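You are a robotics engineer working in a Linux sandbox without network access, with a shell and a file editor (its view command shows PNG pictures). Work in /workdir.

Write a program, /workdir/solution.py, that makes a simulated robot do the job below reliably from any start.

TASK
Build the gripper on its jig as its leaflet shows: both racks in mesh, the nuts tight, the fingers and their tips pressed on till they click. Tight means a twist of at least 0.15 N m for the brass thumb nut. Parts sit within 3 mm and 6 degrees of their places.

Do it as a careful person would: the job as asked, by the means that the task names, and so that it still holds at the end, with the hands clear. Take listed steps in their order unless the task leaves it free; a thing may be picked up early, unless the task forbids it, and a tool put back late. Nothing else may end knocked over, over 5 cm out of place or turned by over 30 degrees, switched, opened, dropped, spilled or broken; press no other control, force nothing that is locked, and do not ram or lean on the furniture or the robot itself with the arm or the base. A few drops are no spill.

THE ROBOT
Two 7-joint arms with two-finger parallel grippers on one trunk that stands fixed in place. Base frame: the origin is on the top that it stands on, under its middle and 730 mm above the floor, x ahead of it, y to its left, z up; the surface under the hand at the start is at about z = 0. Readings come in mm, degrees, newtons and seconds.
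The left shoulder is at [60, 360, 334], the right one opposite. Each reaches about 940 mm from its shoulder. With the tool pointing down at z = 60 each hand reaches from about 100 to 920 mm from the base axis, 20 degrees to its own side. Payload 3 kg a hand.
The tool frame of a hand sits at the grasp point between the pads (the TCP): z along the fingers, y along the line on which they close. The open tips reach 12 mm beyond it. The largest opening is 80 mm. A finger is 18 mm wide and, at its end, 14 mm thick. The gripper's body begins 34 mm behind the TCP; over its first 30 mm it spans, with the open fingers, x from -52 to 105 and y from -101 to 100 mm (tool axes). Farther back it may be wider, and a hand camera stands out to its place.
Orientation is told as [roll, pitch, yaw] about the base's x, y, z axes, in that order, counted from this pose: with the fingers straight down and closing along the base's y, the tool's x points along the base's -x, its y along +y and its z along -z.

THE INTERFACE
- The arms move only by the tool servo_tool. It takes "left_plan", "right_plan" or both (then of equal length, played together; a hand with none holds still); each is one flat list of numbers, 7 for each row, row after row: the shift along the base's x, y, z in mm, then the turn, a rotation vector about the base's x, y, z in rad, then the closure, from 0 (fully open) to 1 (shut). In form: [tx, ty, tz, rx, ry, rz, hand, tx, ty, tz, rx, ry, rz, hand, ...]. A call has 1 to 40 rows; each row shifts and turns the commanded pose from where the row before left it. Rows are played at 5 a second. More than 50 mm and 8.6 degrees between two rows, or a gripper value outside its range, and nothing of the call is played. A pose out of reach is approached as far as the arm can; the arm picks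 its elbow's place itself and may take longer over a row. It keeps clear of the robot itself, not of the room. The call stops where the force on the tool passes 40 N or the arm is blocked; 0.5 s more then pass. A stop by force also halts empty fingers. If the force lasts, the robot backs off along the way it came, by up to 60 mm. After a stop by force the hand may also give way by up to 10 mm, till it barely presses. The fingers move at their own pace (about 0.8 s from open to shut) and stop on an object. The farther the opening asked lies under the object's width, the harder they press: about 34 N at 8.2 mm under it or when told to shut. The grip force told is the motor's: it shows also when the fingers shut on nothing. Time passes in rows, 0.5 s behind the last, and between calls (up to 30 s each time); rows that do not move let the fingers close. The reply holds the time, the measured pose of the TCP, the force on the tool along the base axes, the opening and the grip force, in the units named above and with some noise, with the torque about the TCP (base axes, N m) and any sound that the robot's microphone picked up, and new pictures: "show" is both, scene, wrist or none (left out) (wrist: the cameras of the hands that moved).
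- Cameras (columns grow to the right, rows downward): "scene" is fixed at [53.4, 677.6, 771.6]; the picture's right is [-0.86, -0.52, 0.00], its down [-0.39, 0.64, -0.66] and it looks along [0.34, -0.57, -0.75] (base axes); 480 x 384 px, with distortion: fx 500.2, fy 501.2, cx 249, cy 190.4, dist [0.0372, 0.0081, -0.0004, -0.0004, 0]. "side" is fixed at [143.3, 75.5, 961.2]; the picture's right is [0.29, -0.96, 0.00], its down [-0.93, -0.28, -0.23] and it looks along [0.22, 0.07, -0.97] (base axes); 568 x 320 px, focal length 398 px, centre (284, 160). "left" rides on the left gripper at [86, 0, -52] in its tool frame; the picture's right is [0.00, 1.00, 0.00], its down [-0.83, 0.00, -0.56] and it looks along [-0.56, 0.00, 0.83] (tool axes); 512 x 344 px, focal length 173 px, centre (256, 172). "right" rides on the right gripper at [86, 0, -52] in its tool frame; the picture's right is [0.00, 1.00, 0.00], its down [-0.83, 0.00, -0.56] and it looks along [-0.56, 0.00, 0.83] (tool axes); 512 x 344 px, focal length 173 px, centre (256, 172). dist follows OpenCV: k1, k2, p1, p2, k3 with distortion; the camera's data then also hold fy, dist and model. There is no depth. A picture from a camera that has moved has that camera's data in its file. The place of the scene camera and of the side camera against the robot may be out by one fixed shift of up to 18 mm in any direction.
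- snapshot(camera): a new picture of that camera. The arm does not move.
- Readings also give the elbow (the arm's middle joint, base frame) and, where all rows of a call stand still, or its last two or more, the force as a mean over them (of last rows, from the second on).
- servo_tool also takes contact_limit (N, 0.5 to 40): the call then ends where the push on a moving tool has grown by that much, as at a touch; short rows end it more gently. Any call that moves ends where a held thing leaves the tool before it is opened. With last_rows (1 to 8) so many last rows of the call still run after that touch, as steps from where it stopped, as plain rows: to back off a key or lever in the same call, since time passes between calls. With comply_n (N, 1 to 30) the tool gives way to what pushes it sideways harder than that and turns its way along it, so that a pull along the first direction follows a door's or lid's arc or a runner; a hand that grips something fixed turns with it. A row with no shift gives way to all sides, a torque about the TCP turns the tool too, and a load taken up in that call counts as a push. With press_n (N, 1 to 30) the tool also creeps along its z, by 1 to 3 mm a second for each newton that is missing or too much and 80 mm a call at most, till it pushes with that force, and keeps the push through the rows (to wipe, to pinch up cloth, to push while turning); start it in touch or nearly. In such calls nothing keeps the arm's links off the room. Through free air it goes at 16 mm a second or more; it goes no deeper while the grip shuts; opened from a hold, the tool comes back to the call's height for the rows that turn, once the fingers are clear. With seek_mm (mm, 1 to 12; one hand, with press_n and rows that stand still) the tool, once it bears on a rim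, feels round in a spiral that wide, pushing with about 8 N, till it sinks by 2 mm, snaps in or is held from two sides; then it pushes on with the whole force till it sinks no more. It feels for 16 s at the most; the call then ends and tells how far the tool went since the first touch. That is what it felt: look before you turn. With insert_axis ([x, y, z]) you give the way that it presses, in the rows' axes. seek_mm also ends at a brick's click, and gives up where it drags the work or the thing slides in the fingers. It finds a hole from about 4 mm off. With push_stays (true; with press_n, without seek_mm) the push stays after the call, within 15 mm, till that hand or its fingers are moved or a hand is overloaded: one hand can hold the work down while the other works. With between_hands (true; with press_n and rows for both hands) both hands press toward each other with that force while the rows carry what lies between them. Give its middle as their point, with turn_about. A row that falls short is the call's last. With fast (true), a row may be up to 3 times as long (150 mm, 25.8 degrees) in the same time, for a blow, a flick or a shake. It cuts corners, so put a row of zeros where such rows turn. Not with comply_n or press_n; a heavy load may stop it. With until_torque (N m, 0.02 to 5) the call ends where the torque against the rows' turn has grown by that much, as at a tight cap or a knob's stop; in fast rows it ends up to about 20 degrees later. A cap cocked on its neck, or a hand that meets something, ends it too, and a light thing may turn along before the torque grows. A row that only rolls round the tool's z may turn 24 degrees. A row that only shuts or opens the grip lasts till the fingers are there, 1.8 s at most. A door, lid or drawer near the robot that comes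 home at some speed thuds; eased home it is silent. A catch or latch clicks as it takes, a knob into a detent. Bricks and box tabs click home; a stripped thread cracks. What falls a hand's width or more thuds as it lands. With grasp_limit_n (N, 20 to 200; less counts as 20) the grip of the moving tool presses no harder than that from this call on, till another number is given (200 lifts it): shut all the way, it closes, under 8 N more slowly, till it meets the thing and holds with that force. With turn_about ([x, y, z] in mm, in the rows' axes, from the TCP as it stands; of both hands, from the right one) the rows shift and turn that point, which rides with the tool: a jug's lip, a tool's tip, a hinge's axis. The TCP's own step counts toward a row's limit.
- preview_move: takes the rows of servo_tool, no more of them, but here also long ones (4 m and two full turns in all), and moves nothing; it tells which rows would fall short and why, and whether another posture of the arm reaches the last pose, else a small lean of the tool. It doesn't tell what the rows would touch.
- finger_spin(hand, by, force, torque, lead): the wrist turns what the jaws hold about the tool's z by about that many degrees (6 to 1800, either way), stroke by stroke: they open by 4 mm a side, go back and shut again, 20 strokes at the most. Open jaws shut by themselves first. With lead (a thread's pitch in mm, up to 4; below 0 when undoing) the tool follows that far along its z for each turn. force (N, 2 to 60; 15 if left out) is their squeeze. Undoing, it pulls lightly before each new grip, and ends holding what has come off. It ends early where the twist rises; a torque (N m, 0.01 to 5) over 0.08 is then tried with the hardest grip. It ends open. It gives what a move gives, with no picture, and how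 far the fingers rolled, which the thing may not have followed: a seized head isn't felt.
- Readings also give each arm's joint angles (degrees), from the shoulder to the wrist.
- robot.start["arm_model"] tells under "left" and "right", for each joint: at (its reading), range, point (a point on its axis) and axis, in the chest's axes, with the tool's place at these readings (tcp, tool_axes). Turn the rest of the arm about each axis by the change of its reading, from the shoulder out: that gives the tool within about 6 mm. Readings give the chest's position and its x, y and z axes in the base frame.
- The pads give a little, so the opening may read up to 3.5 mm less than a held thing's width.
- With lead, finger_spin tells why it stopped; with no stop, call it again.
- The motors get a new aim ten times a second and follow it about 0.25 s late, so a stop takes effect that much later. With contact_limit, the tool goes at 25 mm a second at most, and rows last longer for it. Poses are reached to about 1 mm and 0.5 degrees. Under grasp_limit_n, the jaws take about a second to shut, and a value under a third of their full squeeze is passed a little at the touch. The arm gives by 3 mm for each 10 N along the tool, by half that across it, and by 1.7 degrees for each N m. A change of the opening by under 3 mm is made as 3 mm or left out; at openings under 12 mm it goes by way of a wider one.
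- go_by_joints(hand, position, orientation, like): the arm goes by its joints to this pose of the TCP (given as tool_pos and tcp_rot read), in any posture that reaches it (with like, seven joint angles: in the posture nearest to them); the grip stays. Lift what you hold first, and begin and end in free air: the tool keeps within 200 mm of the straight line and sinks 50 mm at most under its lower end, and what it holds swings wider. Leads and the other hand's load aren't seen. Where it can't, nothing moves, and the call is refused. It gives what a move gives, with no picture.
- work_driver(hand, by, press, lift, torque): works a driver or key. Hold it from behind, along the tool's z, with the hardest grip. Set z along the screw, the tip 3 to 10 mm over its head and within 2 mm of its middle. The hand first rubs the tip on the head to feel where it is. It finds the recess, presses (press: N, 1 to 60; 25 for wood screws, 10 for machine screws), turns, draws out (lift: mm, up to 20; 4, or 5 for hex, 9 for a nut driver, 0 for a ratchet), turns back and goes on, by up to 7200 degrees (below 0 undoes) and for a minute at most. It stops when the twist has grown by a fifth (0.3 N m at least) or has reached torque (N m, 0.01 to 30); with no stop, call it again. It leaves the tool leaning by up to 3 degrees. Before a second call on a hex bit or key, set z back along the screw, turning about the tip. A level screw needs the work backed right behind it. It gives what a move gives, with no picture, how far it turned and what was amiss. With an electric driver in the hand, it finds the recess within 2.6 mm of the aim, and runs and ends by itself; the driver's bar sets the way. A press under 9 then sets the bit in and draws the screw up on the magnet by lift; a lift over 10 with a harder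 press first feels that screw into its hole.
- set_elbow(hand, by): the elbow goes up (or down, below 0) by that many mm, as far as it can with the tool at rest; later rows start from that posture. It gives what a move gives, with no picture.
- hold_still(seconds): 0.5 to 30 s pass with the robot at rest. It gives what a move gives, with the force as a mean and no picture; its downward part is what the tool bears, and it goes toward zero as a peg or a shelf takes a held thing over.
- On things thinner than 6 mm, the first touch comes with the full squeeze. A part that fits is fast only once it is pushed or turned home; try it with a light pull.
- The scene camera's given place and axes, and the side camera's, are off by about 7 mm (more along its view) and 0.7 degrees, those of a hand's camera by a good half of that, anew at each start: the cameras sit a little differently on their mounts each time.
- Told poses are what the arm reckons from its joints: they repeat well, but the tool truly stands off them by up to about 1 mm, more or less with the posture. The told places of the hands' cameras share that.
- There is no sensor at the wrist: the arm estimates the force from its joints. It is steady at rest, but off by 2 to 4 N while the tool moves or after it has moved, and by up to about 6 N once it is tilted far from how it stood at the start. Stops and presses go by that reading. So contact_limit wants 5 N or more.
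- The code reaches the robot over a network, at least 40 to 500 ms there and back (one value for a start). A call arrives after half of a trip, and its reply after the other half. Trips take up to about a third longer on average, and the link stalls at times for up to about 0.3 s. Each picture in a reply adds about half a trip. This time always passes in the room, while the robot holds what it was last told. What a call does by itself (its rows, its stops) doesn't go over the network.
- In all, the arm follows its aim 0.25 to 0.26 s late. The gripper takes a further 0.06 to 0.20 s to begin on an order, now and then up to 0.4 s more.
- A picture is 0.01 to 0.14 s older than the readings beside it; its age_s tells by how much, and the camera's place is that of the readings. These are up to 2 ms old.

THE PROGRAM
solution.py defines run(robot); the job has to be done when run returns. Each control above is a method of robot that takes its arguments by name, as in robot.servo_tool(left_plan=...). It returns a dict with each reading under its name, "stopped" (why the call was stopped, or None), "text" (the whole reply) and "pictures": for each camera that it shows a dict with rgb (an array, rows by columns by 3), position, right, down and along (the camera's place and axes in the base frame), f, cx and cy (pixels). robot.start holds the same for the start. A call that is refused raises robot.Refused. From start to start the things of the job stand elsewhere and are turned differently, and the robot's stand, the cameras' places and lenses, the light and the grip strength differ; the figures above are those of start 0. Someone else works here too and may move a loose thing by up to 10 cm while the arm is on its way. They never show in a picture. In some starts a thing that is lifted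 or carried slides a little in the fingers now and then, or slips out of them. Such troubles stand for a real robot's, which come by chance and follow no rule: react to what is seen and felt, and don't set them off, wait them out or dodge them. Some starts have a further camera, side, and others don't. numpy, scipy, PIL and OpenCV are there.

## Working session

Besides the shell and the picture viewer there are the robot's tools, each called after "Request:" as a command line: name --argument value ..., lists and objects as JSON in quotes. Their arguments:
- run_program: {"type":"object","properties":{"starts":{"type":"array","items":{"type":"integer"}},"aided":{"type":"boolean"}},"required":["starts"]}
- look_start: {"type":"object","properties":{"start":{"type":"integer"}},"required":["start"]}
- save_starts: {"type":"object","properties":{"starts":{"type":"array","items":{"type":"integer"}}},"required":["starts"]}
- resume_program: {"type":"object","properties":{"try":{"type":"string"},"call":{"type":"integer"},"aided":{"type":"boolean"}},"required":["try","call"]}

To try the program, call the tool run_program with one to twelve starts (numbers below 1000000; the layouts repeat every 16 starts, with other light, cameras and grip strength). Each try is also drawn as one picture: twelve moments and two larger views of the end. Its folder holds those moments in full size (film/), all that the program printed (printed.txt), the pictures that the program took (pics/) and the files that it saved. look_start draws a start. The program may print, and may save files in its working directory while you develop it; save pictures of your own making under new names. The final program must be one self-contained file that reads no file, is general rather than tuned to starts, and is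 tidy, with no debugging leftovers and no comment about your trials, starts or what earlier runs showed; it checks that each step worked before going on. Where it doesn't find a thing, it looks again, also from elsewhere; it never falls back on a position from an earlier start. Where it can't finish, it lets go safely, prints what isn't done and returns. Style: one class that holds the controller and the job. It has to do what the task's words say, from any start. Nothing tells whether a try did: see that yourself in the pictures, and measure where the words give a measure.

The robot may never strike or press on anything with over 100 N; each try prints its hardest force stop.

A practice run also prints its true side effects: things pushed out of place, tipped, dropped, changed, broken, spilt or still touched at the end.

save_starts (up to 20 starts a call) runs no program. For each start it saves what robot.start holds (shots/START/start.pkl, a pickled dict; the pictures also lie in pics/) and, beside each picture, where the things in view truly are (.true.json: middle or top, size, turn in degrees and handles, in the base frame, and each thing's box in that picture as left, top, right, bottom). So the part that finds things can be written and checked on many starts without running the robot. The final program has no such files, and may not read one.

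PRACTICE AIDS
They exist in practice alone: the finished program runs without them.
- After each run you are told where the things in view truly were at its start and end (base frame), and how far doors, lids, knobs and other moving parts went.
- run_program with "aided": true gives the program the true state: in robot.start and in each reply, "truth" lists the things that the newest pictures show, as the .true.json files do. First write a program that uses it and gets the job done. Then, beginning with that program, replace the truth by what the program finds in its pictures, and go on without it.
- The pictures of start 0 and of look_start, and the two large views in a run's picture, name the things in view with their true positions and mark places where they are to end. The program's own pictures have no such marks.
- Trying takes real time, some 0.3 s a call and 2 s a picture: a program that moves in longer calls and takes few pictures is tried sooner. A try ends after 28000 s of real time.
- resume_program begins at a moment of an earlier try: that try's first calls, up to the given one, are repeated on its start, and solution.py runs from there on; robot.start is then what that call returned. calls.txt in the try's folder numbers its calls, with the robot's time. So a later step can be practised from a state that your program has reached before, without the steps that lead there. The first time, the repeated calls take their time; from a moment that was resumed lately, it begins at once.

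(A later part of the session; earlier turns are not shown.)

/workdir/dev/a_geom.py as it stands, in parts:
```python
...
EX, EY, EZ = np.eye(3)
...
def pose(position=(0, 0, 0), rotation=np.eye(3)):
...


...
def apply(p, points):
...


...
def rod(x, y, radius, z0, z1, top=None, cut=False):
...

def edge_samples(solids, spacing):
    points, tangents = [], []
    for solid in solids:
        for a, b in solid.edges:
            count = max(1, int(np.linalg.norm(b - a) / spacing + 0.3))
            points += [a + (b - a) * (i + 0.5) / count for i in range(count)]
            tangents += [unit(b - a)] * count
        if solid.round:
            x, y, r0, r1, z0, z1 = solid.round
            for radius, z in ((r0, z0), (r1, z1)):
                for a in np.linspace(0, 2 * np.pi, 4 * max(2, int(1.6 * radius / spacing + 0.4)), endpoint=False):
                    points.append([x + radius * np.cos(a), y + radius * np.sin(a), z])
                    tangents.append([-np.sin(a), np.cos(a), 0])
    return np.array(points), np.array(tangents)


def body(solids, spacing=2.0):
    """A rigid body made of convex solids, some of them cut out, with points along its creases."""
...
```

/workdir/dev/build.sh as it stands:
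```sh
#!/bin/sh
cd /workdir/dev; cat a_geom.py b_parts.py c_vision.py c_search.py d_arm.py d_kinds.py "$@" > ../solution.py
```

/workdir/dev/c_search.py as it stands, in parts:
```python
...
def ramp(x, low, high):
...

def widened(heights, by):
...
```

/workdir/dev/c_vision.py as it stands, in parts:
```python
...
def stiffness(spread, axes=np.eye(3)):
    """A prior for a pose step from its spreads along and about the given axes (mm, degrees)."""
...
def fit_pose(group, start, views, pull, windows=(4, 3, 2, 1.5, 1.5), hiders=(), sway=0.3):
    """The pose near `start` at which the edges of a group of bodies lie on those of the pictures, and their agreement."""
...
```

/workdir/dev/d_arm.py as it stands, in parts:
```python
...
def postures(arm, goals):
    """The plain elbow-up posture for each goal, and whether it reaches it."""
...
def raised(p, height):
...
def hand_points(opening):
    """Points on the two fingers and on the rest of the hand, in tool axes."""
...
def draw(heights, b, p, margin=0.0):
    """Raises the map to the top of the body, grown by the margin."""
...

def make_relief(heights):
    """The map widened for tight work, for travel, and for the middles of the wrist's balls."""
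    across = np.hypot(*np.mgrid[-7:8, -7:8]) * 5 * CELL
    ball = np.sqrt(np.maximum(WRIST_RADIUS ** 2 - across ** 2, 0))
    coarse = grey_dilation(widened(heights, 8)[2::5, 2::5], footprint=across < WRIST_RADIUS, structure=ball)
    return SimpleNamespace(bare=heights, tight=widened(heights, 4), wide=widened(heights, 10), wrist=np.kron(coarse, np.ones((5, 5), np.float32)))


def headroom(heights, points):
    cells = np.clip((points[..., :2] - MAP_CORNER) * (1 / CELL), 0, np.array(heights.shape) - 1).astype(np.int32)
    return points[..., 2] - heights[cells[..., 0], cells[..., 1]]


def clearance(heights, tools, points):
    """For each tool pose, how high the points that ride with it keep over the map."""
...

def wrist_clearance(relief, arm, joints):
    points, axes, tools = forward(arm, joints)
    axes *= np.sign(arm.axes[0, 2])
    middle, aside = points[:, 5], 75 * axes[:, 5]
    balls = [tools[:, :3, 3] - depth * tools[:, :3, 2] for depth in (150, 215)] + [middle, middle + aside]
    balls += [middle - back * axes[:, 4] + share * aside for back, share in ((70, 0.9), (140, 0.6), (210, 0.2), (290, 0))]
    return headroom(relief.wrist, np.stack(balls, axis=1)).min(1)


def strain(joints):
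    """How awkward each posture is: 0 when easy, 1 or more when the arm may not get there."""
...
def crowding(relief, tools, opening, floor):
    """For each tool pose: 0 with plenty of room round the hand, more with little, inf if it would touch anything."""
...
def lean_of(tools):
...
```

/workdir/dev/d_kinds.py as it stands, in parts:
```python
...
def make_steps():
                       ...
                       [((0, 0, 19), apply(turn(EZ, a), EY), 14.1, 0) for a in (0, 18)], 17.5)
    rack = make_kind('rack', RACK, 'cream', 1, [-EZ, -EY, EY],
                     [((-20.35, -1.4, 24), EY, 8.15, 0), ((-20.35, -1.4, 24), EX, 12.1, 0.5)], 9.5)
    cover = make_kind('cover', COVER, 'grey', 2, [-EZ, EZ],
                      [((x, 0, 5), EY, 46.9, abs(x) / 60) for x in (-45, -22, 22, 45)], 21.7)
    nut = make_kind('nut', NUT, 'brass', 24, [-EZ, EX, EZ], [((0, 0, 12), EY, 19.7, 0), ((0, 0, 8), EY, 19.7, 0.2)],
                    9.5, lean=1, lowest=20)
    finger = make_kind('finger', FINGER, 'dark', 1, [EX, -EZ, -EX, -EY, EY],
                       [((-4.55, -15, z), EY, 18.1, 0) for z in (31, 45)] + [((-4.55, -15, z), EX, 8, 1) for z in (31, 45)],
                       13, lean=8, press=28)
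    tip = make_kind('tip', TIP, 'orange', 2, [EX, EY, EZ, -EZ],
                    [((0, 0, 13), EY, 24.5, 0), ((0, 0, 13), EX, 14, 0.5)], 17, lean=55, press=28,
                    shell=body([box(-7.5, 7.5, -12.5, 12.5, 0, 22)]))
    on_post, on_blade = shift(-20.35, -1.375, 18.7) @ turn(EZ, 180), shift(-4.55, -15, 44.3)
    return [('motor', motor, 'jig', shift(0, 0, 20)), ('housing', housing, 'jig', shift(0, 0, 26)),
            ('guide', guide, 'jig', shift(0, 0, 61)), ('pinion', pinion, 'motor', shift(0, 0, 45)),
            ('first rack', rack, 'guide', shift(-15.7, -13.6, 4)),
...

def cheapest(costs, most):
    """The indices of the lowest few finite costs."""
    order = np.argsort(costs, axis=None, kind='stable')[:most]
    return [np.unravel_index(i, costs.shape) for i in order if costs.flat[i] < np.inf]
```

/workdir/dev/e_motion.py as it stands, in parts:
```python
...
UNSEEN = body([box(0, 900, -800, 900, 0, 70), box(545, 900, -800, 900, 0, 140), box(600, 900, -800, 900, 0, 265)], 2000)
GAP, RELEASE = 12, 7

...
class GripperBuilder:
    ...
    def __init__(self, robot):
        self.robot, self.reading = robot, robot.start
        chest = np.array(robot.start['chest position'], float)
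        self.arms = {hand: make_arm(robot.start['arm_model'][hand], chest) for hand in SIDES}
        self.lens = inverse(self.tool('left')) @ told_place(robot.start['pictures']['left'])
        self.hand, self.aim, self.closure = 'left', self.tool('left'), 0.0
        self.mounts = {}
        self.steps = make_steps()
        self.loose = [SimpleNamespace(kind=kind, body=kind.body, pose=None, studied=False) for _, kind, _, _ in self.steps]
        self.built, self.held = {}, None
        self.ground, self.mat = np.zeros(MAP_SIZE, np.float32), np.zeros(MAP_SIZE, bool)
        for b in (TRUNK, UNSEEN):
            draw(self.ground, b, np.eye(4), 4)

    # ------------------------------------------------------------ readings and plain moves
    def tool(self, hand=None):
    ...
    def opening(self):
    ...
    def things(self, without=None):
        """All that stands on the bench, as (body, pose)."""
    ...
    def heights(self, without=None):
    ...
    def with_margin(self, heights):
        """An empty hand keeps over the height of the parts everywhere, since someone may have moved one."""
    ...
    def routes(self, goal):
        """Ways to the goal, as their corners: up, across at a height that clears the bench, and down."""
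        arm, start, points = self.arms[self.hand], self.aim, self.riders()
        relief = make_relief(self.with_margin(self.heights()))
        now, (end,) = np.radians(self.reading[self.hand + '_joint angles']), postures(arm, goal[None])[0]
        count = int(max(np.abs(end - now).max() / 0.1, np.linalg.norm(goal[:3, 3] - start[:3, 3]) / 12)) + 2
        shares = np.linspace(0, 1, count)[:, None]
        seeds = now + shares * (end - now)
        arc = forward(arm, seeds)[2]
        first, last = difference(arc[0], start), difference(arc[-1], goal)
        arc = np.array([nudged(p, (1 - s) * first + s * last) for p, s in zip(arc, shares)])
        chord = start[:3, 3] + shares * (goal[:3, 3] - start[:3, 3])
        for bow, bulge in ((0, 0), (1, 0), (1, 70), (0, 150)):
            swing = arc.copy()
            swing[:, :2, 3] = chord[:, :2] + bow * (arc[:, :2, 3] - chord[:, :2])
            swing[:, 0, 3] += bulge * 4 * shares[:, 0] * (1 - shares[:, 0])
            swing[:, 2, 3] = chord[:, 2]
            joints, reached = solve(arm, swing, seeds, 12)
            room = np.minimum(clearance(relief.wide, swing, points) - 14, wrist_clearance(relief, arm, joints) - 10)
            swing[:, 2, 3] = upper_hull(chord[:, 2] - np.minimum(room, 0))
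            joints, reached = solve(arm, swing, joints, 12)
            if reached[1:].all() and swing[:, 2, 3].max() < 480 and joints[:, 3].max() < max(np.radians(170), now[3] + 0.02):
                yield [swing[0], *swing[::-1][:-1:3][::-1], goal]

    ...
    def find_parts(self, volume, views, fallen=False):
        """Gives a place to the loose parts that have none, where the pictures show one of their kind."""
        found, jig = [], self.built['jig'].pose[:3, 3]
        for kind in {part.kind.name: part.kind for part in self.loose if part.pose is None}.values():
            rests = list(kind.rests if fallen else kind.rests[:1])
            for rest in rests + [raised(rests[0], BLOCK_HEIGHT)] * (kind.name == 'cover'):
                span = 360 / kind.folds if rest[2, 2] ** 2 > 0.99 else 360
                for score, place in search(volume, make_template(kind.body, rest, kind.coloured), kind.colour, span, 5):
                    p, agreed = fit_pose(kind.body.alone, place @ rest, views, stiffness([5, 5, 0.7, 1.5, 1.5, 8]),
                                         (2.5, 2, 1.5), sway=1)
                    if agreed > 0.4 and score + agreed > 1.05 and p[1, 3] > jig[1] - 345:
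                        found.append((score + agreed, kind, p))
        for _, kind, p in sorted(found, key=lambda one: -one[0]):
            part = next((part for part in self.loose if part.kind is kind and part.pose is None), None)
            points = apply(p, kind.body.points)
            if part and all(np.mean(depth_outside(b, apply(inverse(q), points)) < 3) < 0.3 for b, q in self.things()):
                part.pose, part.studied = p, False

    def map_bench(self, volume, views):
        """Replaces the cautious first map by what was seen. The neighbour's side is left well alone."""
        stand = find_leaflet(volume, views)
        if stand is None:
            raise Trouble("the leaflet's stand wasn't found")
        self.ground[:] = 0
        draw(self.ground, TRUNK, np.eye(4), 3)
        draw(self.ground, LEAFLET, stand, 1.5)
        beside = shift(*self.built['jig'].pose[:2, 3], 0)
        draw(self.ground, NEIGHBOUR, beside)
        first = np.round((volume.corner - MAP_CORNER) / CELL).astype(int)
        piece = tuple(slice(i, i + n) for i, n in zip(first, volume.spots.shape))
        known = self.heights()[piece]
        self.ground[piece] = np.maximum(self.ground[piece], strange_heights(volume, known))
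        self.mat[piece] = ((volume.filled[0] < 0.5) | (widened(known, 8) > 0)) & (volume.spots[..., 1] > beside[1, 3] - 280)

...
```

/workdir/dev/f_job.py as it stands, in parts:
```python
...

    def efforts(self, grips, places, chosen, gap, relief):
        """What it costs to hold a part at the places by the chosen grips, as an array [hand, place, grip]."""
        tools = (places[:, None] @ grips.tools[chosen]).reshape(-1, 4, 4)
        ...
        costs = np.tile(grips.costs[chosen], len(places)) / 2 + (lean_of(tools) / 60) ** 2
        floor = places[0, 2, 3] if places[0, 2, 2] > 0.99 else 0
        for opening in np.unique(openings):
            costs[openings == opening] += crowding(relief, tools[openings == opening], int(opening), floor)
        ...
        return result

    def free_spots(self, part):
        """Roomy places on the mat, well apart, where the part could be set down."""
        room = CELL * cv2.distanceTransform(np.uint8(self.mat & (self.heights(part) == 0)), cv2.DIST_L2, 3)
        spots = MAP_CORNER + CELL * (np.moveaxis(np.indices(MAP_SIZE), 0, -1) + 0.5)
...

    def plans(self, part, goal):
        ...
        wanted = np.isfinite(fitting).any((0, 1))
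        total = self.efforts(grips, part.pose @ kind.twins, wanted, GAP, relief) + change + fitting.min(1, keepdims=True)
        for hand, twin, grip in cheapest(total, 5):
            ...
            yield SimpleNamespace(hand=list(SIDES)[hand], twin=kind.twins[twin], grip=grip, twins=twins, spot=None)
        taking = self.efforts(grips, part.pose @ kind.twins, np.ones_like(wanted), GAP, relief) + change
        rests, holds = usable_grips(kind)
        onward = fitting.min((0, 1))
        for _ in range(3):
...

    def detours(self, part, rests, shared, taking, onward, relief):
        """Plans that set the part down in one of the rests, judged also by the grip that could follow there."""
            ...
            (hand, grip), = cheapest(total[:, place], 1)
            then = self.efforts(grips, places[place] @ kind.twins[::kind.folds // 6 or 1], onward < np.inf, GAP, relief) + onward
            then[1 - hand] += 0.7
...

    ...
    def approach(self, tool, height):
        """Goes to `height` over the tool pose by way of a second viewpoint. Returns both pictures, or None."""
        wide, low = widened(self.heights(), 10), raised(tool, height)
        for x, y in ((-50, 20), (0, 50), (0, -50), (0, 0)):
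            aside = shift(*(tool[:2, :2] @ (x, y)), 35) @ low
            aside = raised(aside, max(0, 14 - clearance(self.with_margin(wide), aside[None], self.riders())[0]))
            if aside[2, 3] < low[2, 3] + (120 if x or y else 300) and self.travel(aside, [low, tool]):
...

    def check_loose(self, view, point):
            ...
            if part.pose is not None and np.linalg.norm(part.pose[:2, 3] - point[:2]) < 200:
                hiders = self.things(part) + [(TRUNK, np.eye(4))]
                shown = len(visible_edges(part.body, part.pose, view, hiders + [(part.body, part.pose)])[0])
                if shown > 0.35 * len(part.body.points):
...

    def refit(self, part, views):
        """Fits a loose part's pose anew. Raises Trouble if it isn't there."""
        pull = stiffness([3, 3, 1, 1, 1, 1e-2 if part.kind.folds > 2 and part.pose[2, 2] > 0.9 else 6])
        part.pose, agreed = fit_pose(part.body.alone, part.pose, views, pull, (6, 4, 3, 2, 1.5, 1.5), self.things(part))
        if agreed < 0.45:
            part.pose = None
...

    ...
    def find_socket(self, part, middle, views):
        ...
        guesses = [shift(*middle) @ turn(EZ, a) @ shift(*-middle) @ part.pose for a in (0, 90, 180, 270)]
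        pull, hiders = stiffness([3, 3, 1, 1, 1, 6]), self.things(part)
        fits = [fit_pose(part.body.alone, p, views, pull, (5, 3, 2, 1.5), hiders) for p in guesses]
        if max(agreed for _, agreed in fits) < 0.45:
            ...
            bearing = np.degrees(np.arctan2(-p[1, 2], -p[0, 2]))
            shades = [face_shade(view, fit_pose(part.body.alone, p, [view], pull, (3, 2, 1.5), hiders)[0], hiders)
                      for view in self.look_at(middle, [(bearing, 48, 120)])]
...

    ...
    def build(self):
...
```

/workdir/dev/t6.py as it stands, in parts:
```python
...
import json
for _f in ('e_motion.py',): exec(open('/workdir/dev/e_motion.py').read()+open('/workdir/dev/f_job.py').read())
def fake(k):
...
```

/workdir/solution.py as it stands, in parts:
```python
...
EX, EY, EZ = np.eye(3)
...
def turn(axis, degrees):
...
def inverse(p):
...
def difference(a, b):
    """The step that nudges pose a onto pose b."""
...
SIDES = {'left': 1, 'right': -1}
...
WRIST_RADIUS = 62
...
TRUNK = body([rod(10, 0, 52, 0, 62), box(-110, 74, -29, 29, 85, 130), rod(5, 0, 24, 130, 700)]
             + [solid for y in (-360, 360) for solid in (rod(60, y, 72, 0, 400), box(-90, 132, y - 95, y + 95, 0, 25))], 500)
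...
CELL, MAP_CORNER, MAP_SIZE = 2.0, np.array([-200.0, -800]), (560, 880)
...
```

```bash
cd /workdir/dev; python - <<'EOF'
s=open('d_kinds.py').read()
s=s.replace("[((-4.55, -15, z), EY, 18.1, 0) for z in (31, 45)] + [((-4.55, -15, z), EX, 8, 1) for z in (31, 45)],","[((-4.55, -15, z), EY, 18.1, 0) for z in (31, 38, 45)] + [((-4.55, -15, z), EX, 8, 1) for z in (31, 45)]\n                       + [((-4, -8.7, 8), EY, 32.2, 0.6)],")
open('d_kinds.py','w').write(s)
s=open('f_job.py').read()
s=s.replace("def efforts(self, grips, places, chosen, gap, relief):","def efforts(self, grips, places, chosen, gap, relief, floor=0):").replace("        floor = places[0, 2, 3] if places[0, 2, 2] > 0.99 else 0\n","")
s=s.replace('''        total = self.efforts(grips, part.pose @ kind.twins, wanted, GAP, relief) + change''','''        floor = part.pose[2, 3] * (part.pose[2, 2] > 0.99)
        total = self.efforts(grips, part.pose @ kind.twins, wanted, GAP, relief, floor) + change''').replace("np.ones_like(wanted), GAP, relief) + change","np.ones_like(wanted), GAP, relief, floor) + change")
open('f_job.py','w').write(s)
EOF
cat > t7.py <<'EOF'
from t6 import *
def why(k,i):
    B,vs=fake(k); name,kind,seat,off=B.steps[i]; part=B.loose[i]; rel=make_relief(B.heights(part)); g=kind.grips
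    tools=(part.pose@kind.twins[:,None]@g.tools).reshape(-1,4,4); w=np.tile(g.widths,len(kind.twins)); floor=part.pose[2,3]*(part.pose[2,2]>.99)
    print(name,part.pose[:3,3]); n=0
    for t,ww in sorted(zip(tools,w),key=lambda a:lean_of(a[0])):
        P=apply(t,hand_points(int(round(ww+GAP))))
        if t[2,2]>-.15 or abs(t[2,1])>.3 or P[:,2].min()<floor+1.4: continue
        h=headroom(rel.bare,P); o=f'lean {lean_of(t):.0f} tcp {t[:3,3].round()} x {t[:2,0].round(1)} room {h.min():.1f} at {hand_points(int(round(ww+GAP)))[h.argmin()].round()}'
        if h.min()>0:
            for hand in SIDES:
                j,ok=postures(B.arms[hand],t[None]); o+=f' {hand[0]} {ok[0]*1} {strain(j)[0]:.1f} {wrist_clearance(rel,B.arms[hand],j)[0]:.0f}'
        n+=1
        if n%int(sys.argv[3])==0: print('  ',o)
why(int(sys.argv[1]),int(sys.argv[2]))
EOF
python t7.py 0 6 3; python t7.py 4 2 9
```

```text
cover [482.19   5.32  13.15]
guide [108.29 180.41   0.09]
   lean 0 tcp [115. 154.  17.] x [-0.2  1. ] room 4.8 at [  9. -44.  12.] l 0 1.1 63 r 1 0.9 -516
   lean 0 tcp [ 99. 219.  17.] x [-0.2  1. ] room -337.2 at [101. -18. -49.]
   lean 0 tcp [103. 202.  17.] x [-0.2  1. ] room -337.2 at [101. -18. -49.]
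   lean 0 tcp [119. 137.  17.] x [ 0.2 -1. ] room 4.8 at [-9. 44. 12.] l 0 1.1 50 r 1 0.1 -533
   lean 7 tcp [ 97. 228.  18.] x [-0.2  1. ] room -326.9 at [ 77. -18. -49.]
   lean 7 tcp [115. 153.  16.] x [ 0.2 -1. ] room 3.0 at [ 9. 44. 12.] l 0 1.1 46 r 1 0.3 -544
   lean 7 tcp [118. 141.  18.] x [ 0.2 -1. ] room 4.4 at [ 9. 44. 12.] l 0 1.1 130 r 1 0.3 -545
   lean 7 tcp [103. 201.  17.] x [-0.2  1. ] room -324.5 at [101. -18. -49.]
   lean 8 tcp [119. 138.  17.] x [ 0.2 -1. ] room 3.7 at [-9. 44. 12.] l 0 1.1 56 r 1 0.0 -510
   lean 8 tcp [114. 155.  18.] x [ 0.2 -1. ] room 4.4 at [-9. 44. 12.] l 0 1.1 172 r 1 0.0 -453
   lean 8 tcp [ 99. 220.  18.] x [ 0.2 -1. ] room 4.3 at [-9. 44. 12.] l 0 1.1 83 r 1 0.0 -323
   lean 8 tcp [103. 203.  17.] x [ 0.2 -1. ] room 3.6 at [-9. 44. 12.] l 0 1.1 83 r 1 0.0 -378
   lean 8 tcp [120. 133.  18.] x [-0.2  1. ] room 4.4 at [  9. -44.  12.] l 0 1.1 52 r 1 0.8 -509
   lean 15 tcp [104. 200.  17.] x [ 0.2 -0.9] room 2.6 at [ 9. 44. 12.] l 0 1.1 161 r 1 0.5 -533
   lean 15 tcp [119. 134.  17.] x [ 0.2 -0.9] room 2.6 at [ 9. 44. 12.] l 0 1.1 106 r 1 0.6 -555
   lean 15 tcp [102. 205.  18.] x [-0.2  0.9] room -301.5 at [106. -12. -58.]
   lean 15 tcp [113. 161.  17.] x [ 0.2 -0.9] room 2.6 at [-9. 44. 12.] l 0 1.2 80 r 1 0.0 -384
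   lean 15 tcp [ 98. 221.  18.] x [ 0.2 -0.9] room -327.3 at [-53.   8. -74.]
   lean 15 tcp [114. 156.  18.] x [-0.2  0.9] room 4.0 at [  9. -44.  12.] l 0 1.2 86 r 1 0.7 -382
   lean 22 tcp [ 97. 226.  18.] x [-0.2  0.9] room -303.9 at [ 93. -18. -49.]
   lean 22 tcp [118. 138.  19.] x [ 0.2 -0.9] room 3.7 at [ 9. 44. 12.] l 1 1.0 63 r 1 0.9 -557
   lean 22 tcp [104. 198.  16.] x [-0.2  0.9] room 1.6 at [ -9. -44.  12.] l 0 1.1 93 r 1 1.1 -570
   lean 23 tcp [119. 135.  19.] x [-0.2  0.9] room 3.7 at [  9. -44.  12.] l 0 1.2 53 r 1 0.6 -382
   lean 23 tcp [ 97. 227.  16.] x [-0.2  0.9] room -380.3 at [101. -18. -49.]
   lean 23 tcp [113. 162.  16.] x [-0.2  0.9] room -345.0 at [106. -12. -89.]
   lean 30 tcp [103. 202.  19.] x [ 0.2 -0.8] room 3.4 at [ 9. 44. 12.] l 0 1.1 97 r 1 1.0 -578
   lean 30 tcp [113. 159.  19.] x [-0.2  0.8] room -37.3 at [ -53. -103. -120.]
   lean 30 tcp [ 98. 224.  19.] x [-0.2  0.8] room -392.7 at [101. -18. -49.]
   lean 37 tcp [ 98. 223.  19.] x [-0.2  0.8] room 3.2 at [ -9. -44.  12.] l 0 1.1 81 r 1 1.2 -610
   lean 38 tcp [113. 160.  19.] x [ 0.2 -0.8] room 3.3 at [-9. 44. 12.] l 0 1.2 -330 r 1 0.0 -313
   lean 45 tcp [119. 134.  18.] x [-0.2  0.7] room -105.9 at [ -53. -103.  -66.]
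```

```bash
cd /workdir/dev; python - <<'EOF'
s=open('d_arm.py').read()
old=s[s.index('def make_relief'):s.index('def headroom')]
s=s.replace(old,'''def rolled(heights):
    """How high the middle of a ball as thick as the wrist has to keep over the map."""
    across = np.hypot(*np.mgrid[-7:8, -7:8]) * 5 * CELL
    ball = np.sqrt(np.maximum(WRIST_RADIUS ** 2 - across ** 2, 0))
    coarse = grey_dilation(widened(heights, 8)[2::5, 2::5], footprint=across < WRIST_RADIUS, structure=ball)
    return np.kron(coarse, np.ones((5, 5), np.float32))


@lru_cache(maxsize=None)
def trunk_maps():
    heights = np.zeros(MAP_SIZE, np.float32)
    draw(heights, TRUNK, np.eye(4), 3)
    return heights, rolled(heights)


def make_relief(heights):
    """The map with the robot's trunk, as it is and widened, and for the wrist without the trunk, which the arm avoids."""
    bare = np.maximum(heights, trunk_maps()[0])
    return SimpleNamespace(bare=bare, tight=widened(bare, 4), wide=widened(bare, 10), wrist=rolled(heights))


''')
s=s.replace("def wrist_clearance(relief, arm, joints):","def wrist_clearance(heights, arm, joints):").replace("return headroom(relief.wrist, np.stack","return headroom(heights, np.stack")
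s=s.replace('''wrist_clearance(relief, arm, joints)
    return np.where(reached & also & (worst < 1) & (room > 0), 1.5 * worst ** 2 + ramp(room, 25, 0), np.inf)''','''wrist_clearance(relief.wrist, arm, joints)
    costs = 1.5 * worst ** 2 + ramp(room, 25, 0) + 1.2 * (wrist_clearance(trunk_maps()[1], arm, joints) < 0)
    return np.where(reached & also & (worst < 1) & (room > 0), costs, np.inf)''')
open('d_arm.py','w').write(s)
s=open('e_motion.py').read()
s=s.replace('''        for b in (TRUNK, UNSEEN):
            draw(self.ground, b, np.eye(4), 4)
''','''        draw(self.ground, UNSEEN, np.eye(4), 4)
''').replace("wrist_clearance(relief, arm, joints) - 10","wrist_clearance(relief.wrist, arm, joints) - 10").replace("        draw(self.ground, TRUNK, np.eye(4), 3)\n","")
s=s.replace("known = self.heights()[piece]","known = make_relief(self.heights()).bare[piece]")
s=s.replace('''                    p, agreed = fit_pose(kind.body.alone, place @ rest, views, stiffness([5, 5, 0.7, 1.5, 1.5, 8]),
                                         (2.5, 2, 1.5), sway=1)
''','''                    p, agreed = fit_lying(kind, place @ rest, views, (2.5, 2, 1.5), sway=1)
''')
open('e_motion.py','w').write(s)
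s=open('f_job.py').read()
s=s.replace("np.uint8(self.mat & (self.heights(part) == 0))","np.uint8(self.mat & (make_relief(self.heights(part)).bare == 0))")
s=s.replace("wide, low = widened(self.heights(), 10), raised(tool, height)","wide, low = make_relief(self.with_margin(self.heights())).wide, raised(tool, height)").replace("clearance(self.with_margin(wide), aside","clearance(wide, aside")
s=s.replace('''        pull = stiffness([3, 3, 1, 1, 1, 1e-2 if part.kind.folds > 2 and part.pose[2, 2] > 0.9 else 6])
        part.pose, agreed = fit_pose(part.body.alone, part.pose, views, pull, (6, 4, 3, 2, 1.5, 1.5), self.things(part))
''','''        part.pose, agreed = fit_lying(part.kind, part.pose, views, (6, 4, 3, 2, 1.5, 1.5), self.things(part))
''')
s=s.replace('''        pull, hiders = stiffness([3, 3, 1, 1, 1, 6]), self.things(part)
        fits = [fit_pose(part.body.alone, p, views, pull, (5, 3, 2, 1.5), hiders) for p in guesses]''','''        hiders = self.things(part)
        fits = [fit_lying(part.kind, p, views, (5, 3, 2, 1.5), hiders) for p in guesses]''').replace("fit_pose(part.body.alone, p, [view], pull, (3, 2, 1.5), hiders)[0]","fit_lying(part.kind, p, [view], (3, 2, 1.5), hiders)[0]")
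open('f_job.py','w').write(s)
s=open('d_kinds.py').read()
s=s.replace('''def cheapest''','''def fit_lying(kind, start, views, windows, hiders=(), sway=0.3):
    """Fits a part that lies on the bench. Its tilt is kept, unless it fits clearly better when propped on something."""
    spin = 0.01 if kind.folds > 2 and start[2, 2] ** 2 > 0.99 else 7
    p, agreed = fit_pose(kind.body.alone, start, views, stiffness([4, 4, 0.7, 0.05, 0.05, spin]), windows, hiders, sway)
    if 0.3 < agreed < 0.75:
        propped, better = fit_pose(kind.body.alone, p, views, stiffness([4, 4, 3, 6, 6, spin]), (4, *windows), hiders, sway)
        if better > max(agreed + 0.13, 0.65):
            return propped, better
    return p, agreed


def cheapest''')
open('d_kinds.py','w').write(s)
EOF
timeout 580 python t6.py 0 1 2 3 4 5 6 > /tmp/o1.txt 2>&1 & timeout 580 python t6.py 7 8 9 10 11 12 > /tmp/o2.txt 2>&1; wait; cat /tmp/o1.txt /tmp/o2.txt | sed 's/ ([0-9]s)//g'
```

```text
011_start16 missing ['pinion'] 15.5
 motor l8>7; housing l38>38@459,395 l0>0; guide r0>0;
012_start17 missing ['pinion'] 15.7
 motor l0>0; housing r0>0; guide r0>0;
012_start18 missing [] 17.6
 motor r0>0; housing l0>0; guide l22>23; pinion l0>0; rack l8>8; rack l7>7; cover l0>0; nut l8>7@437,-89 l0>0; nut r0>0; finger l34>68@241,-11 r7>7; finger l27>75@313,-77 l0>0; tip l45>45@197,27 r45>45; tip l53>38;
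012_start19 missing [] 16.0
 motor l7>8; housing l0>0; guide r7>7; pinion r0>0; rack l0>0; rack l22>22; cover l0>0; nut r0>0; nut r0>0; finger r34>68@383,-47 r8>8; finger NONE[324.  91.]; tip l45>45; tip l45>45;
012_start20 missing [] 15.7
 motor l7>8; housing r0>0; guide r0>0; pinion r0>0; rack r0>0; rack r0>0; cover r0>0; nut l0>0; nut l0>0; finger r34>68@205,135 r0>0; finger r18>18@255,213 r34>68@211,151 r0>0; tip l45>45; tip l38>53;
012_start21 missing [] 15.8
 motor r0>0; housing l0>0; guide r0>0; pinion r23>22; rack r22>23; rack r15>15; cover r0>0; nut r0>0; nut l0>0; finger l4>4@371,-31 l34>68@363,-31 l0>0; finger l3>3@293,-11 l34>68@363,-31 l8>8; tip r15>15@291,-17 r45>45; tip r7>7@181,169 l45>45;
012_start22 missing [] 16.7
 motor r0>0; housing l7>8; guide l22>22; pinion r0>0; rack r15>15; rack r15>15; cover r0>0; nut l0>0; nut l0>0; finger r34>68@261,49 r0>0; finger NONE[482. 140.]; tip r45>45; tip r8>7@181,81 r52>38;
012_start23 missing ['pinion'] 14.5
 motor r0>0; housing l60>60@337,-35 r0>0; guide r23>22;
012_start24 missing [] 15.2
 motor l7>7; housing l0>0; guide r0>0; pinion r0>0; rack l38>38@239,85 r0>0; rack r15>15; cover r7>7; nut r8>7@253,205 r0>0; nut r0>0; finger r4>4@173,85 r34>68@173,165 r0>0; finger r3>3@185,177 r34>68@293,-25 r0>0; tip l45>45; tip l45>45;
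013_start25 missing [] 16.3
 motor r0>0; housing l7>8; guide l53>53@435,543 l23>23; pinion l15>15; rack r0>0; rack l23>23; cover r0>0; nut NONE[230. 351.]; nut r0>0; finger l34>34@452,487 l34>68@470,487 l7>7; finger l34>68@244,245 r0>0@253,254 r0>0@253,254 r0>0@253,254 (21s); tip NONE[408. 208.]; tip l45>45;
013_start26 missing [] 16.0
 motor r0>0; housing r0>0; guide r0>0; pinion r15>15; rack l23>22; rack r0>0; cover r0>0; nut l38>37@369,-39 l0>0; nut r0>0; finger r4>4@259,241 r27>75@179,225 r0>0; finger r3>3@259,241 r27>75@173,143 r0>0; tip r37>52; tip r52>38;
013_start27 missing [] 16.8
 motor r0>0; housing l0>0; guide r0>0; pinion r15>15; rack l8>8; rack r7>8; cover r0>0; nut r0>0; nut r0>0; finger r26>26@212,-5 l34>68@194,-5 l8>8; finger l34>68@194,-5 l8>8; tip NONE[319. -43.]; tip l45>45;
013_start29 missing [] 14.9
 motor l7>8; housing l7>8; guide r0>0; pinion r0>0; rack r0>0; rack r0>0; cover r0>0; nut r0>0; nut r0>0; finger r26>26@387,67 r34>68@189,199 r0>0; finger l34>68@373,61 r0>0; tip r53>37; tip r22>22@301,79 r53>37;
```

```bash
cd /workdir/dev; python - <<'EOF'
s=open('b_parts.py').read()
old=s[s.index('TOOTH = '):s.index('RACK = ')]
s=s.replace(old,"PINION = body([edgeless(rod(0, 0, 10.5, 0, 9.3)), rod(0, 0, 7.05, 9, 23.6), rod(0, 0, 3.2, 9, 23.6, cut=True)], 1.6)\n")
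open('b_parts.py','w').write(s)
s=open('a_geom.py').read()
s=s.replace('''def edge_samples''','''def edgeless(solid):
    """The solid as a stand-in for something ragged: it takes up room, but has no edges to look for."""
    solid.edges, solid.round = [], None
    return solid


def edge_samples''')
open('a_geom.py','w').write(s)
s=open('f_job.py').read()
old=s[s.index("        onward = fitting.min((0, 1))"):s.index("    def detours")]
s=s.replace(old,'''        onward = fitting.min(1, keepdims=True)
        for _ in range(3):
            fit_for = (holds & np.isfinite(onward).any((0, 1))).any(1)
            shared = holds & np.isfinite(taking).any((0, 1)) & fit_for[:, None]
            if shared.any():
                yield from self.detours(part, rests[shared.any(1)], shared.any(0), taking, onward, relief)
            onward = np.where(holds[fit_for].any(0), 0, np.inf)[None, None]

''')
s=s.replace("            then = self.efforts(grips, places[place] @ kind.twins[::kind.folds // 6 or 1], onward < np.inf, GAP, relief) + onward","            twins = kind.twins[::kind.folds // 6 or 1]\n            then = self.efforts(grips, places[place] @ twins, np.isfinite(onward).any((0, 1)), GAP, relief) + onward")
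open('f_job.py','w').write(s)
EOF
cat > t8.py <<'EOF'
from t6 import *
k=int(sys.argv[1]); B,vs=fake(k); print([p.kind.name for p in B.loose if p.pose is None],B.built['jig'].pose[:3,3])
for i,(name,kind,seat,off) in enumerate(B.steps):
    part=next(p for p in B.loose if p.kind is kind); goal=B.built[seat].pose@off; g=kind.grips
    if str(i) in sys.argv[2:]:
        rel=make_relief(B.heights(part)); f=B.efforts(g,goal@kind.twins,g.final,RELEASE,rel); t=B.efforts(g,part.pose@kind.twins,np.ones_like(g.final),GAP,rel)
        for h in (0,1):
            print(name,part.pose[:3,3].round(),'lr'[h],'fit',{int(a):round(float(f[h].min(0)[lean_of(g.tools).round()==a].min()),1) for a in sorted(set(lean_of(g.tools[g.final]).round()))},'take n',np.isfinite(t[h]).sum(),round(t[h].min(),1))
        tools=goal@g.tools[g.final][:1]
        if kind.name=='nut':
            tools=goal@kind.twins@g.tools[g.final][0]; print(crowding(rel,tools,27,0)); 
            for hand in SIDES:
                j,ok=postures(B.arms[hand],tools); print(ok*1,strain(j),wrist_clearance(rel.wrist,B.arms[hand],j).round())
    part.pose=goal; B.built[name]=B.loose.pop([x is part for x in B.loose].index(True))
EOF
python t8.py 9 7 8 9 10 11 12; python t8.py 11 11 12; python t7.py 3 10 6
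```

```text
[] [397.83 325.33  -0.79]
first nut [230. 351.   0.] l fit {0: inf} take n 0 inf
first nut [230. 351.   0.] r fit {0: 0.2} take n 0 inf
[0.  0.  0.7 0.7 1.4 1.4 0.7 0.7 0.7 0.7 0.  0.  0.  0.  0.7 1.4 1.4 1.4 0.7 0.7 0.7 0.  0.  0. ]
[0 0 0 0 0 0 0 0 0 0 0 0 0 0 0 0 0 0 0 0 0 0 0 0] [1.05 1.05 1.11 1.11 1.06 1.05 1.05 1.05 1.05 1.05 1.05 1.05 1.05 1.05 1.05 1.05 1.05 1.05 1.05 1.05 1.05 1.05 1.05 1.05] [112. 112. 112. 112. 112. 112. 112. 112. 112. 112. 112. 112. 112. 112. 112. 112. 112. 112. 112. 112. 112. 112. 112. 112.]
[1 1 1 1 1 1 1 1 1 1 1 1 1 0 0 1 1 1 1 1 1 1 1 1] [0.   0.   0.   0.   0.   0.   0.   0.   0.   0.   0.   0.52 1.08 1.11 1.11 0.96 0.4  0.   0.   0.   0.   0.   0.   0.  ] [98. 98. 98. 98. 98. 98. 98. 98. 98. 98. 98. 98. 98. 98. 98. 98. 98. 98. 98. 98. 98. 98. 98. 98.]
second nut [212. 309.  -0.] l fit {0: 0.7} take n 10 2.6
second nut [212. 309.  -0.] r fit {0: 0.2} take n 624 0.1
[0.  0.  0.7 1.4 1.4 1.4 1.4 0.7 0.7 0.7 0.  0.  0.  0.  0.7 0.7 1.4 1.4 1.4 0.7 0.7 0.  0.  0. ]
[1 1 0 0 1 1 1 1 1 1 1 1 1 1 1 1 1 1 1 1 1 1 1 1] [0.58 0.94 1.11 1.11 1.1  0.58 0.58 0.58 0.58 0.58 0.58 0.58 0.58 0.58 0.58 0.58 0.58 0.58 0.58 0.58 0.58 0.58 0.58 0.58] [98. 98. 98. 98. 98. 98. 98. 98. 98. 98. 98. 98. 98. 98. 98. 98. 98. 98. 98. 98. 98. 98. 98. 98.]
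[1 1 1 1 1 1 1 1 1 1 1 1 0 0 0 1 1 1 1 1 1 1 1 1] [0.   0.   0.   0.   0.   0.   0.   0.   0.   0.   0.13 0.69 1.11 1.11 1.11 0.79 0.24 0.   0.   0.   0.   0.   0.   0.  ] [98. 98. 98. 98. 98. 98. 98. 98. 98. 98. 98. 98. 98. 98. 98. 98. 98. 98. 98. 98. 98. 98. 98. 98.]
first finger [286. 384.  12.] l fit {0: 1.1, 7: 0.9, 8: 1.0} take n 1 2.0
first finger [286. 384.  12.] r fit {0: 0.0, 7: 0.0, 8: 0.0} take n 0 inf
second finger [248. 486.  12.] l fit {0: 1.2, 7: 1.1, 8: 1.1} take n 62 0.7
second finger [248. 486.  12.] r fit {0: inf, 7: inf, 8: inf} take n 0 inf
first tip [408. 208.   8.] l fit {0: 1.8, 7: 1.5, 8: 1.5, 15: 1.2, 22: 1.1, 23: 1.1, 30: 1.2, 37: 1.2, 38: 1.2, 45: 1.3, 52: 1.5, 53: 1.5} take n 0 inf
first tip [408. 208.   8.] r fit {0: 0.7, 7: 0.7, 8: 0.7, 15: 0.8, 22: 0.8, 23: 0.8, 30: 1.0, 37: 1.2, 38: 1.2, 45: 1.5, 52: 1.7, 53: 1.7} take n 0 inf
second tip [356. 478.   8.] l fit {0: 1.9, 7: 1.6, 8: 1.6, 15: 1.2, 22: 1.1, 23: 1.1, 30: 1.2, 37: 1.3, 38: 1.3, 45: 1.5, 52: 1.6, 53: 1.6} take n 56 0.8
second tip [356. 478.   8.] r fit {0: inf, 7: inf, 8: inf, 15: inf, 22: inf, 23: inf, 30: inf, 37: inf, 38: inf, 45: inf, 52: inf, 53: inf} take n 0 inf
[] [347.6   74.8   -0.55]
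first tip [319. -43.   8.] l fit {0: 0.7, 7: 0.7, 8: 0.7, 15: 0.8, 22: 0.8, 23: 0.8, 30: 1.0, 37: 1.1, 38: 1.1, 45: 1.3, 52: 1.5, 53: 1.5} take n 0 inf
first tip [319. -43.   8.] r fit {0: 0.7, 7: 0.7, 8: 0.7, 15: 0.8, 22: 0.8, 23: 0.8, 30: 0.9, 37: 1.1, 38: 1.1, 45: 1.3, 52: 1.5, 53: 1.5} take n 0 inf
second tip [ 364. -112.    8.] l fit {0: 1.1, 7: 0.8, 8: 0.8, 15: 0.8, 22: 0.8, 23: 0.8, 30: 1.0, 37: 1.3, 38: 1.3, 45: 1.5, 52: 1.7, 53: 1.7} take n 54 0.2
second tip [ 364. -112.    8.] r fit {0: 0.7, 7: 0.7, 8: 0.7, 15: 0.8, 22: 0.8, 23: 0.8, 30: 0.9, 37: 1.1, 38: 1.1, 45: 1.3, 52: 1.5, 53: 1.5} take n 48 0.2
second finger [324.25  90.68  12.12]
   lean 3 tcp [325.  51.  19.] x [ 0.4 -0.9] room -1.4 at [ -4. -30.  12.]
   lean 3 tcp [328.  45.  18.] x [ 0.4 -0.9] room -9.6 at [-53. -63. -66.]
   lean 3 tcp [330.  39.  17.] x [ 0.4 -0.9] room -4.2 at [ -9. -20.  12.]
   lean 3 tcp [320.  80.  23.] x [ 0.4 -0.9] room -36.2 at [-22. -59. -32.]
   lean 4 tcp [323.  56.  15.] x [ 0.4 -0.9] room -21.5 at [-53. -63. -51.]
   lean 4 tcp [326.  49.  18.] x [ 0.4 -0.9] room -2.9 at [  0. -30.  12.]
   lean 4 tcp [329.  43.  16.] x [ 0.4 -0.9] room -4.0 at [  0. -30.  12.]
   lean 4 tcp [320.  79.  14.] x [ 0.4 -0.9] room -42.4 at [-22. -59. -32.]
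   lean 4 tcp [318.  84.  24.] x [ 0.4 -0.9] room -33.4 at [-17. -59. -32.]Traceback (most recent call last):
  File "/workdir/dev/t7.py", line 15, in <module>
    why(int(sys.argv[1]),int(sys.argv[2]))
    ~~~^^^^^^^^^^^^^^^^^^^^^^^^^^^^^^^^^^^
  File "/workdir/dev/t7.py", line 12, in why
    j,ok=postures(B.arms[hand],t[None]); o+=f' {hand[0]} {ok[0]*1} {strain(j)[0]:.1f} {wrist_clearance(rel,B.arms[hand],j)[0]:.0f}'
                                                                                       ~~~~~~~~~~~~~~~^^^^^^^^^^^^^^^^^^^^
  File "<string>", line 142, in wrist_clearance
  File "<string>", line 126, in headroom
AttributeError: 'types.SimpleNamespace' object has no attribute 'shape'
```

```bash
cd /workdir/dev; sed -i 's/^GAP, RELEASE = 12, 7/GAP, RELEASE = 9, 7/' e_motion.py; cat > x_debug.py <<'EOF'


# ================= DEBUG (development only)
import pickle, time, traceback
np.set_printoptions(precision=2, suppress=True, linewidth=200)
LOG = open('log.txt', 'w')
CENTRE = {'motor': ('gear motor', (0, 0, 31.5)), 'housing': ('motor housing', (0, 0, 17.5)), 'guide': ('rack guide', (0, 0, 7)), 'pinion': ('brass pinion', (0, 0, 12)), 'cover': ('slotted cover', (0, 0, 3)), 'rack': ('toothed rack', (0, 0, 16)), 'nut': ('brass thumb nut', (0, 0, 8)), 'finger': ('gripper finger', (0, -8.8, 31)), 'tip': ('rubber fingertip', (0, 0, 11))}
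def log(*a): print(*a, file=LOG, flush=True)
def d6(d): return np.r_[d[:3], np.degrees(d[3:])]
class Spy:
    def __init__(s, robot): s.r, s.start, s.Refused, s.n, s.truth, s.B = robot, robot.start, robot.Refused, 0, None, None
    def __getattr__(s, name):
        def call(**k):
            s.n += 1
            r = getattr(s.r, name)(**k)
            if r.get('truth'): s.truth = r['truth']
            opts = {a: (np.round(b, 2).tolist() if isinstance(b, list) else b) for a, b in k.items() if 'plan' not in a}
            extra = [l for l in r['text'].split('\n') if l and not l.startswith(('left_', 'right_', 'chest', 'clock', 'Pictures', 'pictures'))]
            if name == 'preview_move':
                if 'fall short' in r['text']: log(f'   #{s.n} preview', r['text'][:260].replace('\n', ' '))
            elif name != 'snapshot' and (opts or r.get('stopped') or 'sound' in r['text']):
                h = s.B.hand
                log(f'   #{s.n} {name}', {a: b for a, b in opts.items() if a != 'insert_axis'}, 'z', r[h + '_tool_pos'][2], 'F', r[h + '_ft_force'], 'w', r[h + '_gripper_width'], '|', ' '.join(extra)[:420])
            return r
        return call
G = GripperBuilder
def wrap(name, after):
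    f = getattr(G, name)
    def g(self, *a, **k):
        before = {'held': self.held.pose.copy() if self.held else None, 'jig': self.built['jig'].pose.copy() if self.built else None, 'p': [getattr(x, 'pose', None) for x in a if isinstance(x, SimpleNamespace)]}
        r = f(self, *a, **k); after(self, r, before, *a, **k); return r
    setattr(G, name, g)
def vs_truth(B, kind, p):
    T = [t for t in B.robot.truth or [] if t['name'] == CENTRE[kind.name][0]]
    if not T or p is None: return ''
    c = apply(p, CENTRE[kind.name][1]); t = min(T, key=lambda t: np.linalg.norm(c - t['centre']))
    return f"est-true {c - t['centre']} yaw {np.degrees(np.arctan2(p[1, 0], p[0, 0])):.1f}/{t['yaw']} tilt {np.degrees(np.arccos(p[2, 2].clip(-1, 1))):.1f}/{t['tilt']}"
NV = [0]
def dump(B, v, *_):
    v.n = NV[0]; NV[0] += 1
    pickle.dump({'rgb': v.rgb, 'told': v.told, 'camera': v.camera, 'tool': v.tool, 'f': v.f, 'centre': v.centre, 'opening': B.opening(), 'truth': B.robot.truth, 'hand': B.hand,
                 'things': [(getattr(getattr(t, 'kind', None), 'name', 'jig'), t.pose, t in B.built.values() if False else any(t is u for u in B.built.values())) for t in [*B.built.values(), *B.loose] if t.pose is not None],
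                 'held': (B.held.part.kind.name, B.held.pose) if B.held else None}, open(f'view_{v.n:03d}.pkl', 'wb'))
wrap('look', dump)
_fit_pose = fit_pose
LAST = [0]
def fit_pose(*a, **k):
    r = _fit_pose(*a, **k); LAST[0] = round(float(r[1]), 2); return r
wrap('calibrate', lambda B, r, b: log('calibrate', B.hand, d6(difference(np.eye(4), B.mounts[B.hand])), 'jig', d6(difference(turn(EZ, 90), B.built['jig'].pose))))
wrap('survey', lambda B, r, b: log('survey missing', [p.kind.name for p in B.loose if p.pose is None], f'#{B.robot.n}'))
wrap('refit', lambda B, r, b, part, views: log('  refit', part.kind.name, f'v{views[-1].n}', d6(difference(b['p'][0], part.pose)), LAST[0], vs_truth(B, part.kind, part.pose)))
wrap('study', lambda B, r, b, part: log('  study', part.kind.name, f'v{NV[0] - 1}', vs_truth(B, part.kind, part.pose)))
wrap('take', lambda B, r, b, part, plan: log('  take', r, plan.hand, 'lean', lean_of(B.tool()).round(), 'w', B.opening(), 'spot', None if plan.spot is None else plan.spot[:2, 3].round(), f'#{B.robot.n}'))
wrap('refit_held', lambda B, r, b, views: log('  held', f'v{views[-1].n}', d6(difference(b['held'], B.held.pose)), LAST[0], vs_truth(B, B.held.part.kind, views[-1].tool @ B.held.pose)))
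wrap('refit_assembly', lambda B, r, b, views, seat: log('  assembly', d6(difference(b['jig'], B.built['jig'].pose)), 'seat', d6(difference(B.built['jig'].pose @ inverse(b['jig']) @ b['p'][0], seat.pose))[[0, 1, 5]], LAST[0]))
wrap('sink', lambda B, r, b, place, *a: log('    sink', a, r, 'at', d6(difference(np.eye(4), inverse(place) @ B.tool() @ B.held.pose))))
wrap('push', lambda B, r, b, place, *a, **k: log('    push', a, 'at', d6(difference(np.eye(4), inverse(place) @ B.tool() @ B.held.pose))))
wrap('confirm', lambda B, r, b, part: log('  confirm', f'v{NV[0] - 1}', d6(difference(b['p'][0], part.pose)), LAST[0], vs_truth(B, part.kind, part.pose)))
wrap('do_step', lambda B, r, b, name, *a: log('DONE', name, f"#{B.robot.n} t={B.reading['clock']} cpu={time.process_time():.0f}"))
_shade = face_shade
def face_shade(*a):
    r = _shade(*a); log('    shade', r); return r
def run(robot):
    spy = Spy(robot); spy.B = B = G(spy)
    try: B.build()
    except Exception: log(traceback.format_exc()); print(traceback.format_exc()[-500:])
EOF
./build.sh e_motion.py f_job.py x_debug.py; python -c "
import ast;ast.parse(open('/workdir/solution.py').read())"
```

```text
(no output)
```

Request:
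run_program --starts '[18]' --aided true

```text
start 18: the program ran to its end; ended at 1238 s after 489 calls; force stops 1, the hardest at 40 N; side effects: gr finger1 is still touched; picture: runs/014_start18/film.png
truly, at the start (base frame, mm): gear motor middle [258.0, 208.0, 32.0], turned 55.0 degrees; motor housing middle [499.0, 365.0, 18.0], turned -75.0 degrees; rack guide middle [369.0, 242.0, 7.0], turned 59.0 degrees; brass pinion middle [506.0, 211.0, 12.0], turned -128.0 degrees; slotted cover middle [482.0, -95.0, 15.0], turned -90.0 degrees; toothed rack middle [230.0, 28.0, 16.0], turned 166.0 degrees; toothed rack middle [380.0, -231.0, 16.0], turned -114.0 degrees; brass thumb nut middle [503.0, 90.0, 8.0], turned -33.0 degrees; gripper finger middle [165.0, -53.0, 6.0], turned -96.0 degrees; rubber fingertip middle [291.0, 69.0, 8.0], turned -120.0 degrees; brass thumb nut middle [213.0, 183.0, 8.0], turned -170.0 degrees; gripper finger middle [313.0, -109.0, 6.0], turned 163.0 degrees; rubber fingertip middle [158.0, 20.0, 8.0], turned 129.0 degrees; gripper leaflet middle [644.0, 87.0, 133.0], turned -91.0 degrees; idler wheel middle [487.0, -330.0, 6.0], turned -90.0 degrees; motor bridge middle [367.0, -315.0, 5.0], turned -90.0 degrees
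truly, at the end (base frame, mm): gear motor middle [397.0, 75.0, 52.0], turned 151.0 degrees; motor housing middle [396.0, 75.0, 44.0], turned 90.0 degrees; rack guide middle [397.0, 74.0, 68.0], turned -90.0 degrees; brass pinion middle [397.0, 75.0, 77.0], turned -125.0 degrees; slotted cover middle [396.0, 74.0, 78.0], turned -90.0 degrees; toothed rack middle [410.0, 59.0, 81.0], turned 90.0 degrees; toothed rack middle [383.0, 90.0, 81.0], turned -90.0 degrees; brass thumb nut middle [430.0, 75.0, 89.0], turned -54.0 degrees; gripper finger middle [400.0, 39.0, 115.0], turned 90.0 degrees; rubber fingertip middle [291.0, 69.0, 8.0], turned -120.0 degrees; brass thumb nut middle [364.0, 75.0, 89.0], turned 153.0 degrees; gripper finger middle [314.0, -108.0, 21.0], turned 162.0 degrees; rubber fingertip middle [158.0, 20.0, 8.0], turned 129.0 degrees; motor bridge middle [367.0, -315.0, 5.0], turned -90.0 degrees; idler wheel middle [487.0, -330.0, 6.0], turned -90.0 degrees; battery pack middle [342.0, -395.0, 10.0], turned -90.0 degrees
second finger no way on with the finger
recent call last):
  File "solution.py", line 1420, in run
    try: B.build()
         ~~~~~~~^^
  File "solution.py", line 1350, in build
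    self.do_step(name, kind, self.built[seat], offset)
    ~~~~~~~~~~~~^^^^^^^^^^^^^^^^^^^^^^^^^^^^^^^^^^^^^^
  File "solution.py", line 1386, in g
    r = f(self, *a, **k); after(self, r, before, *a, **k); return r
  File "solution.py", line 1342, in do_step
    raise Trouble('no way on with the %s' % kind.name)
<run_path>.Trouble: no way on with the finger
```

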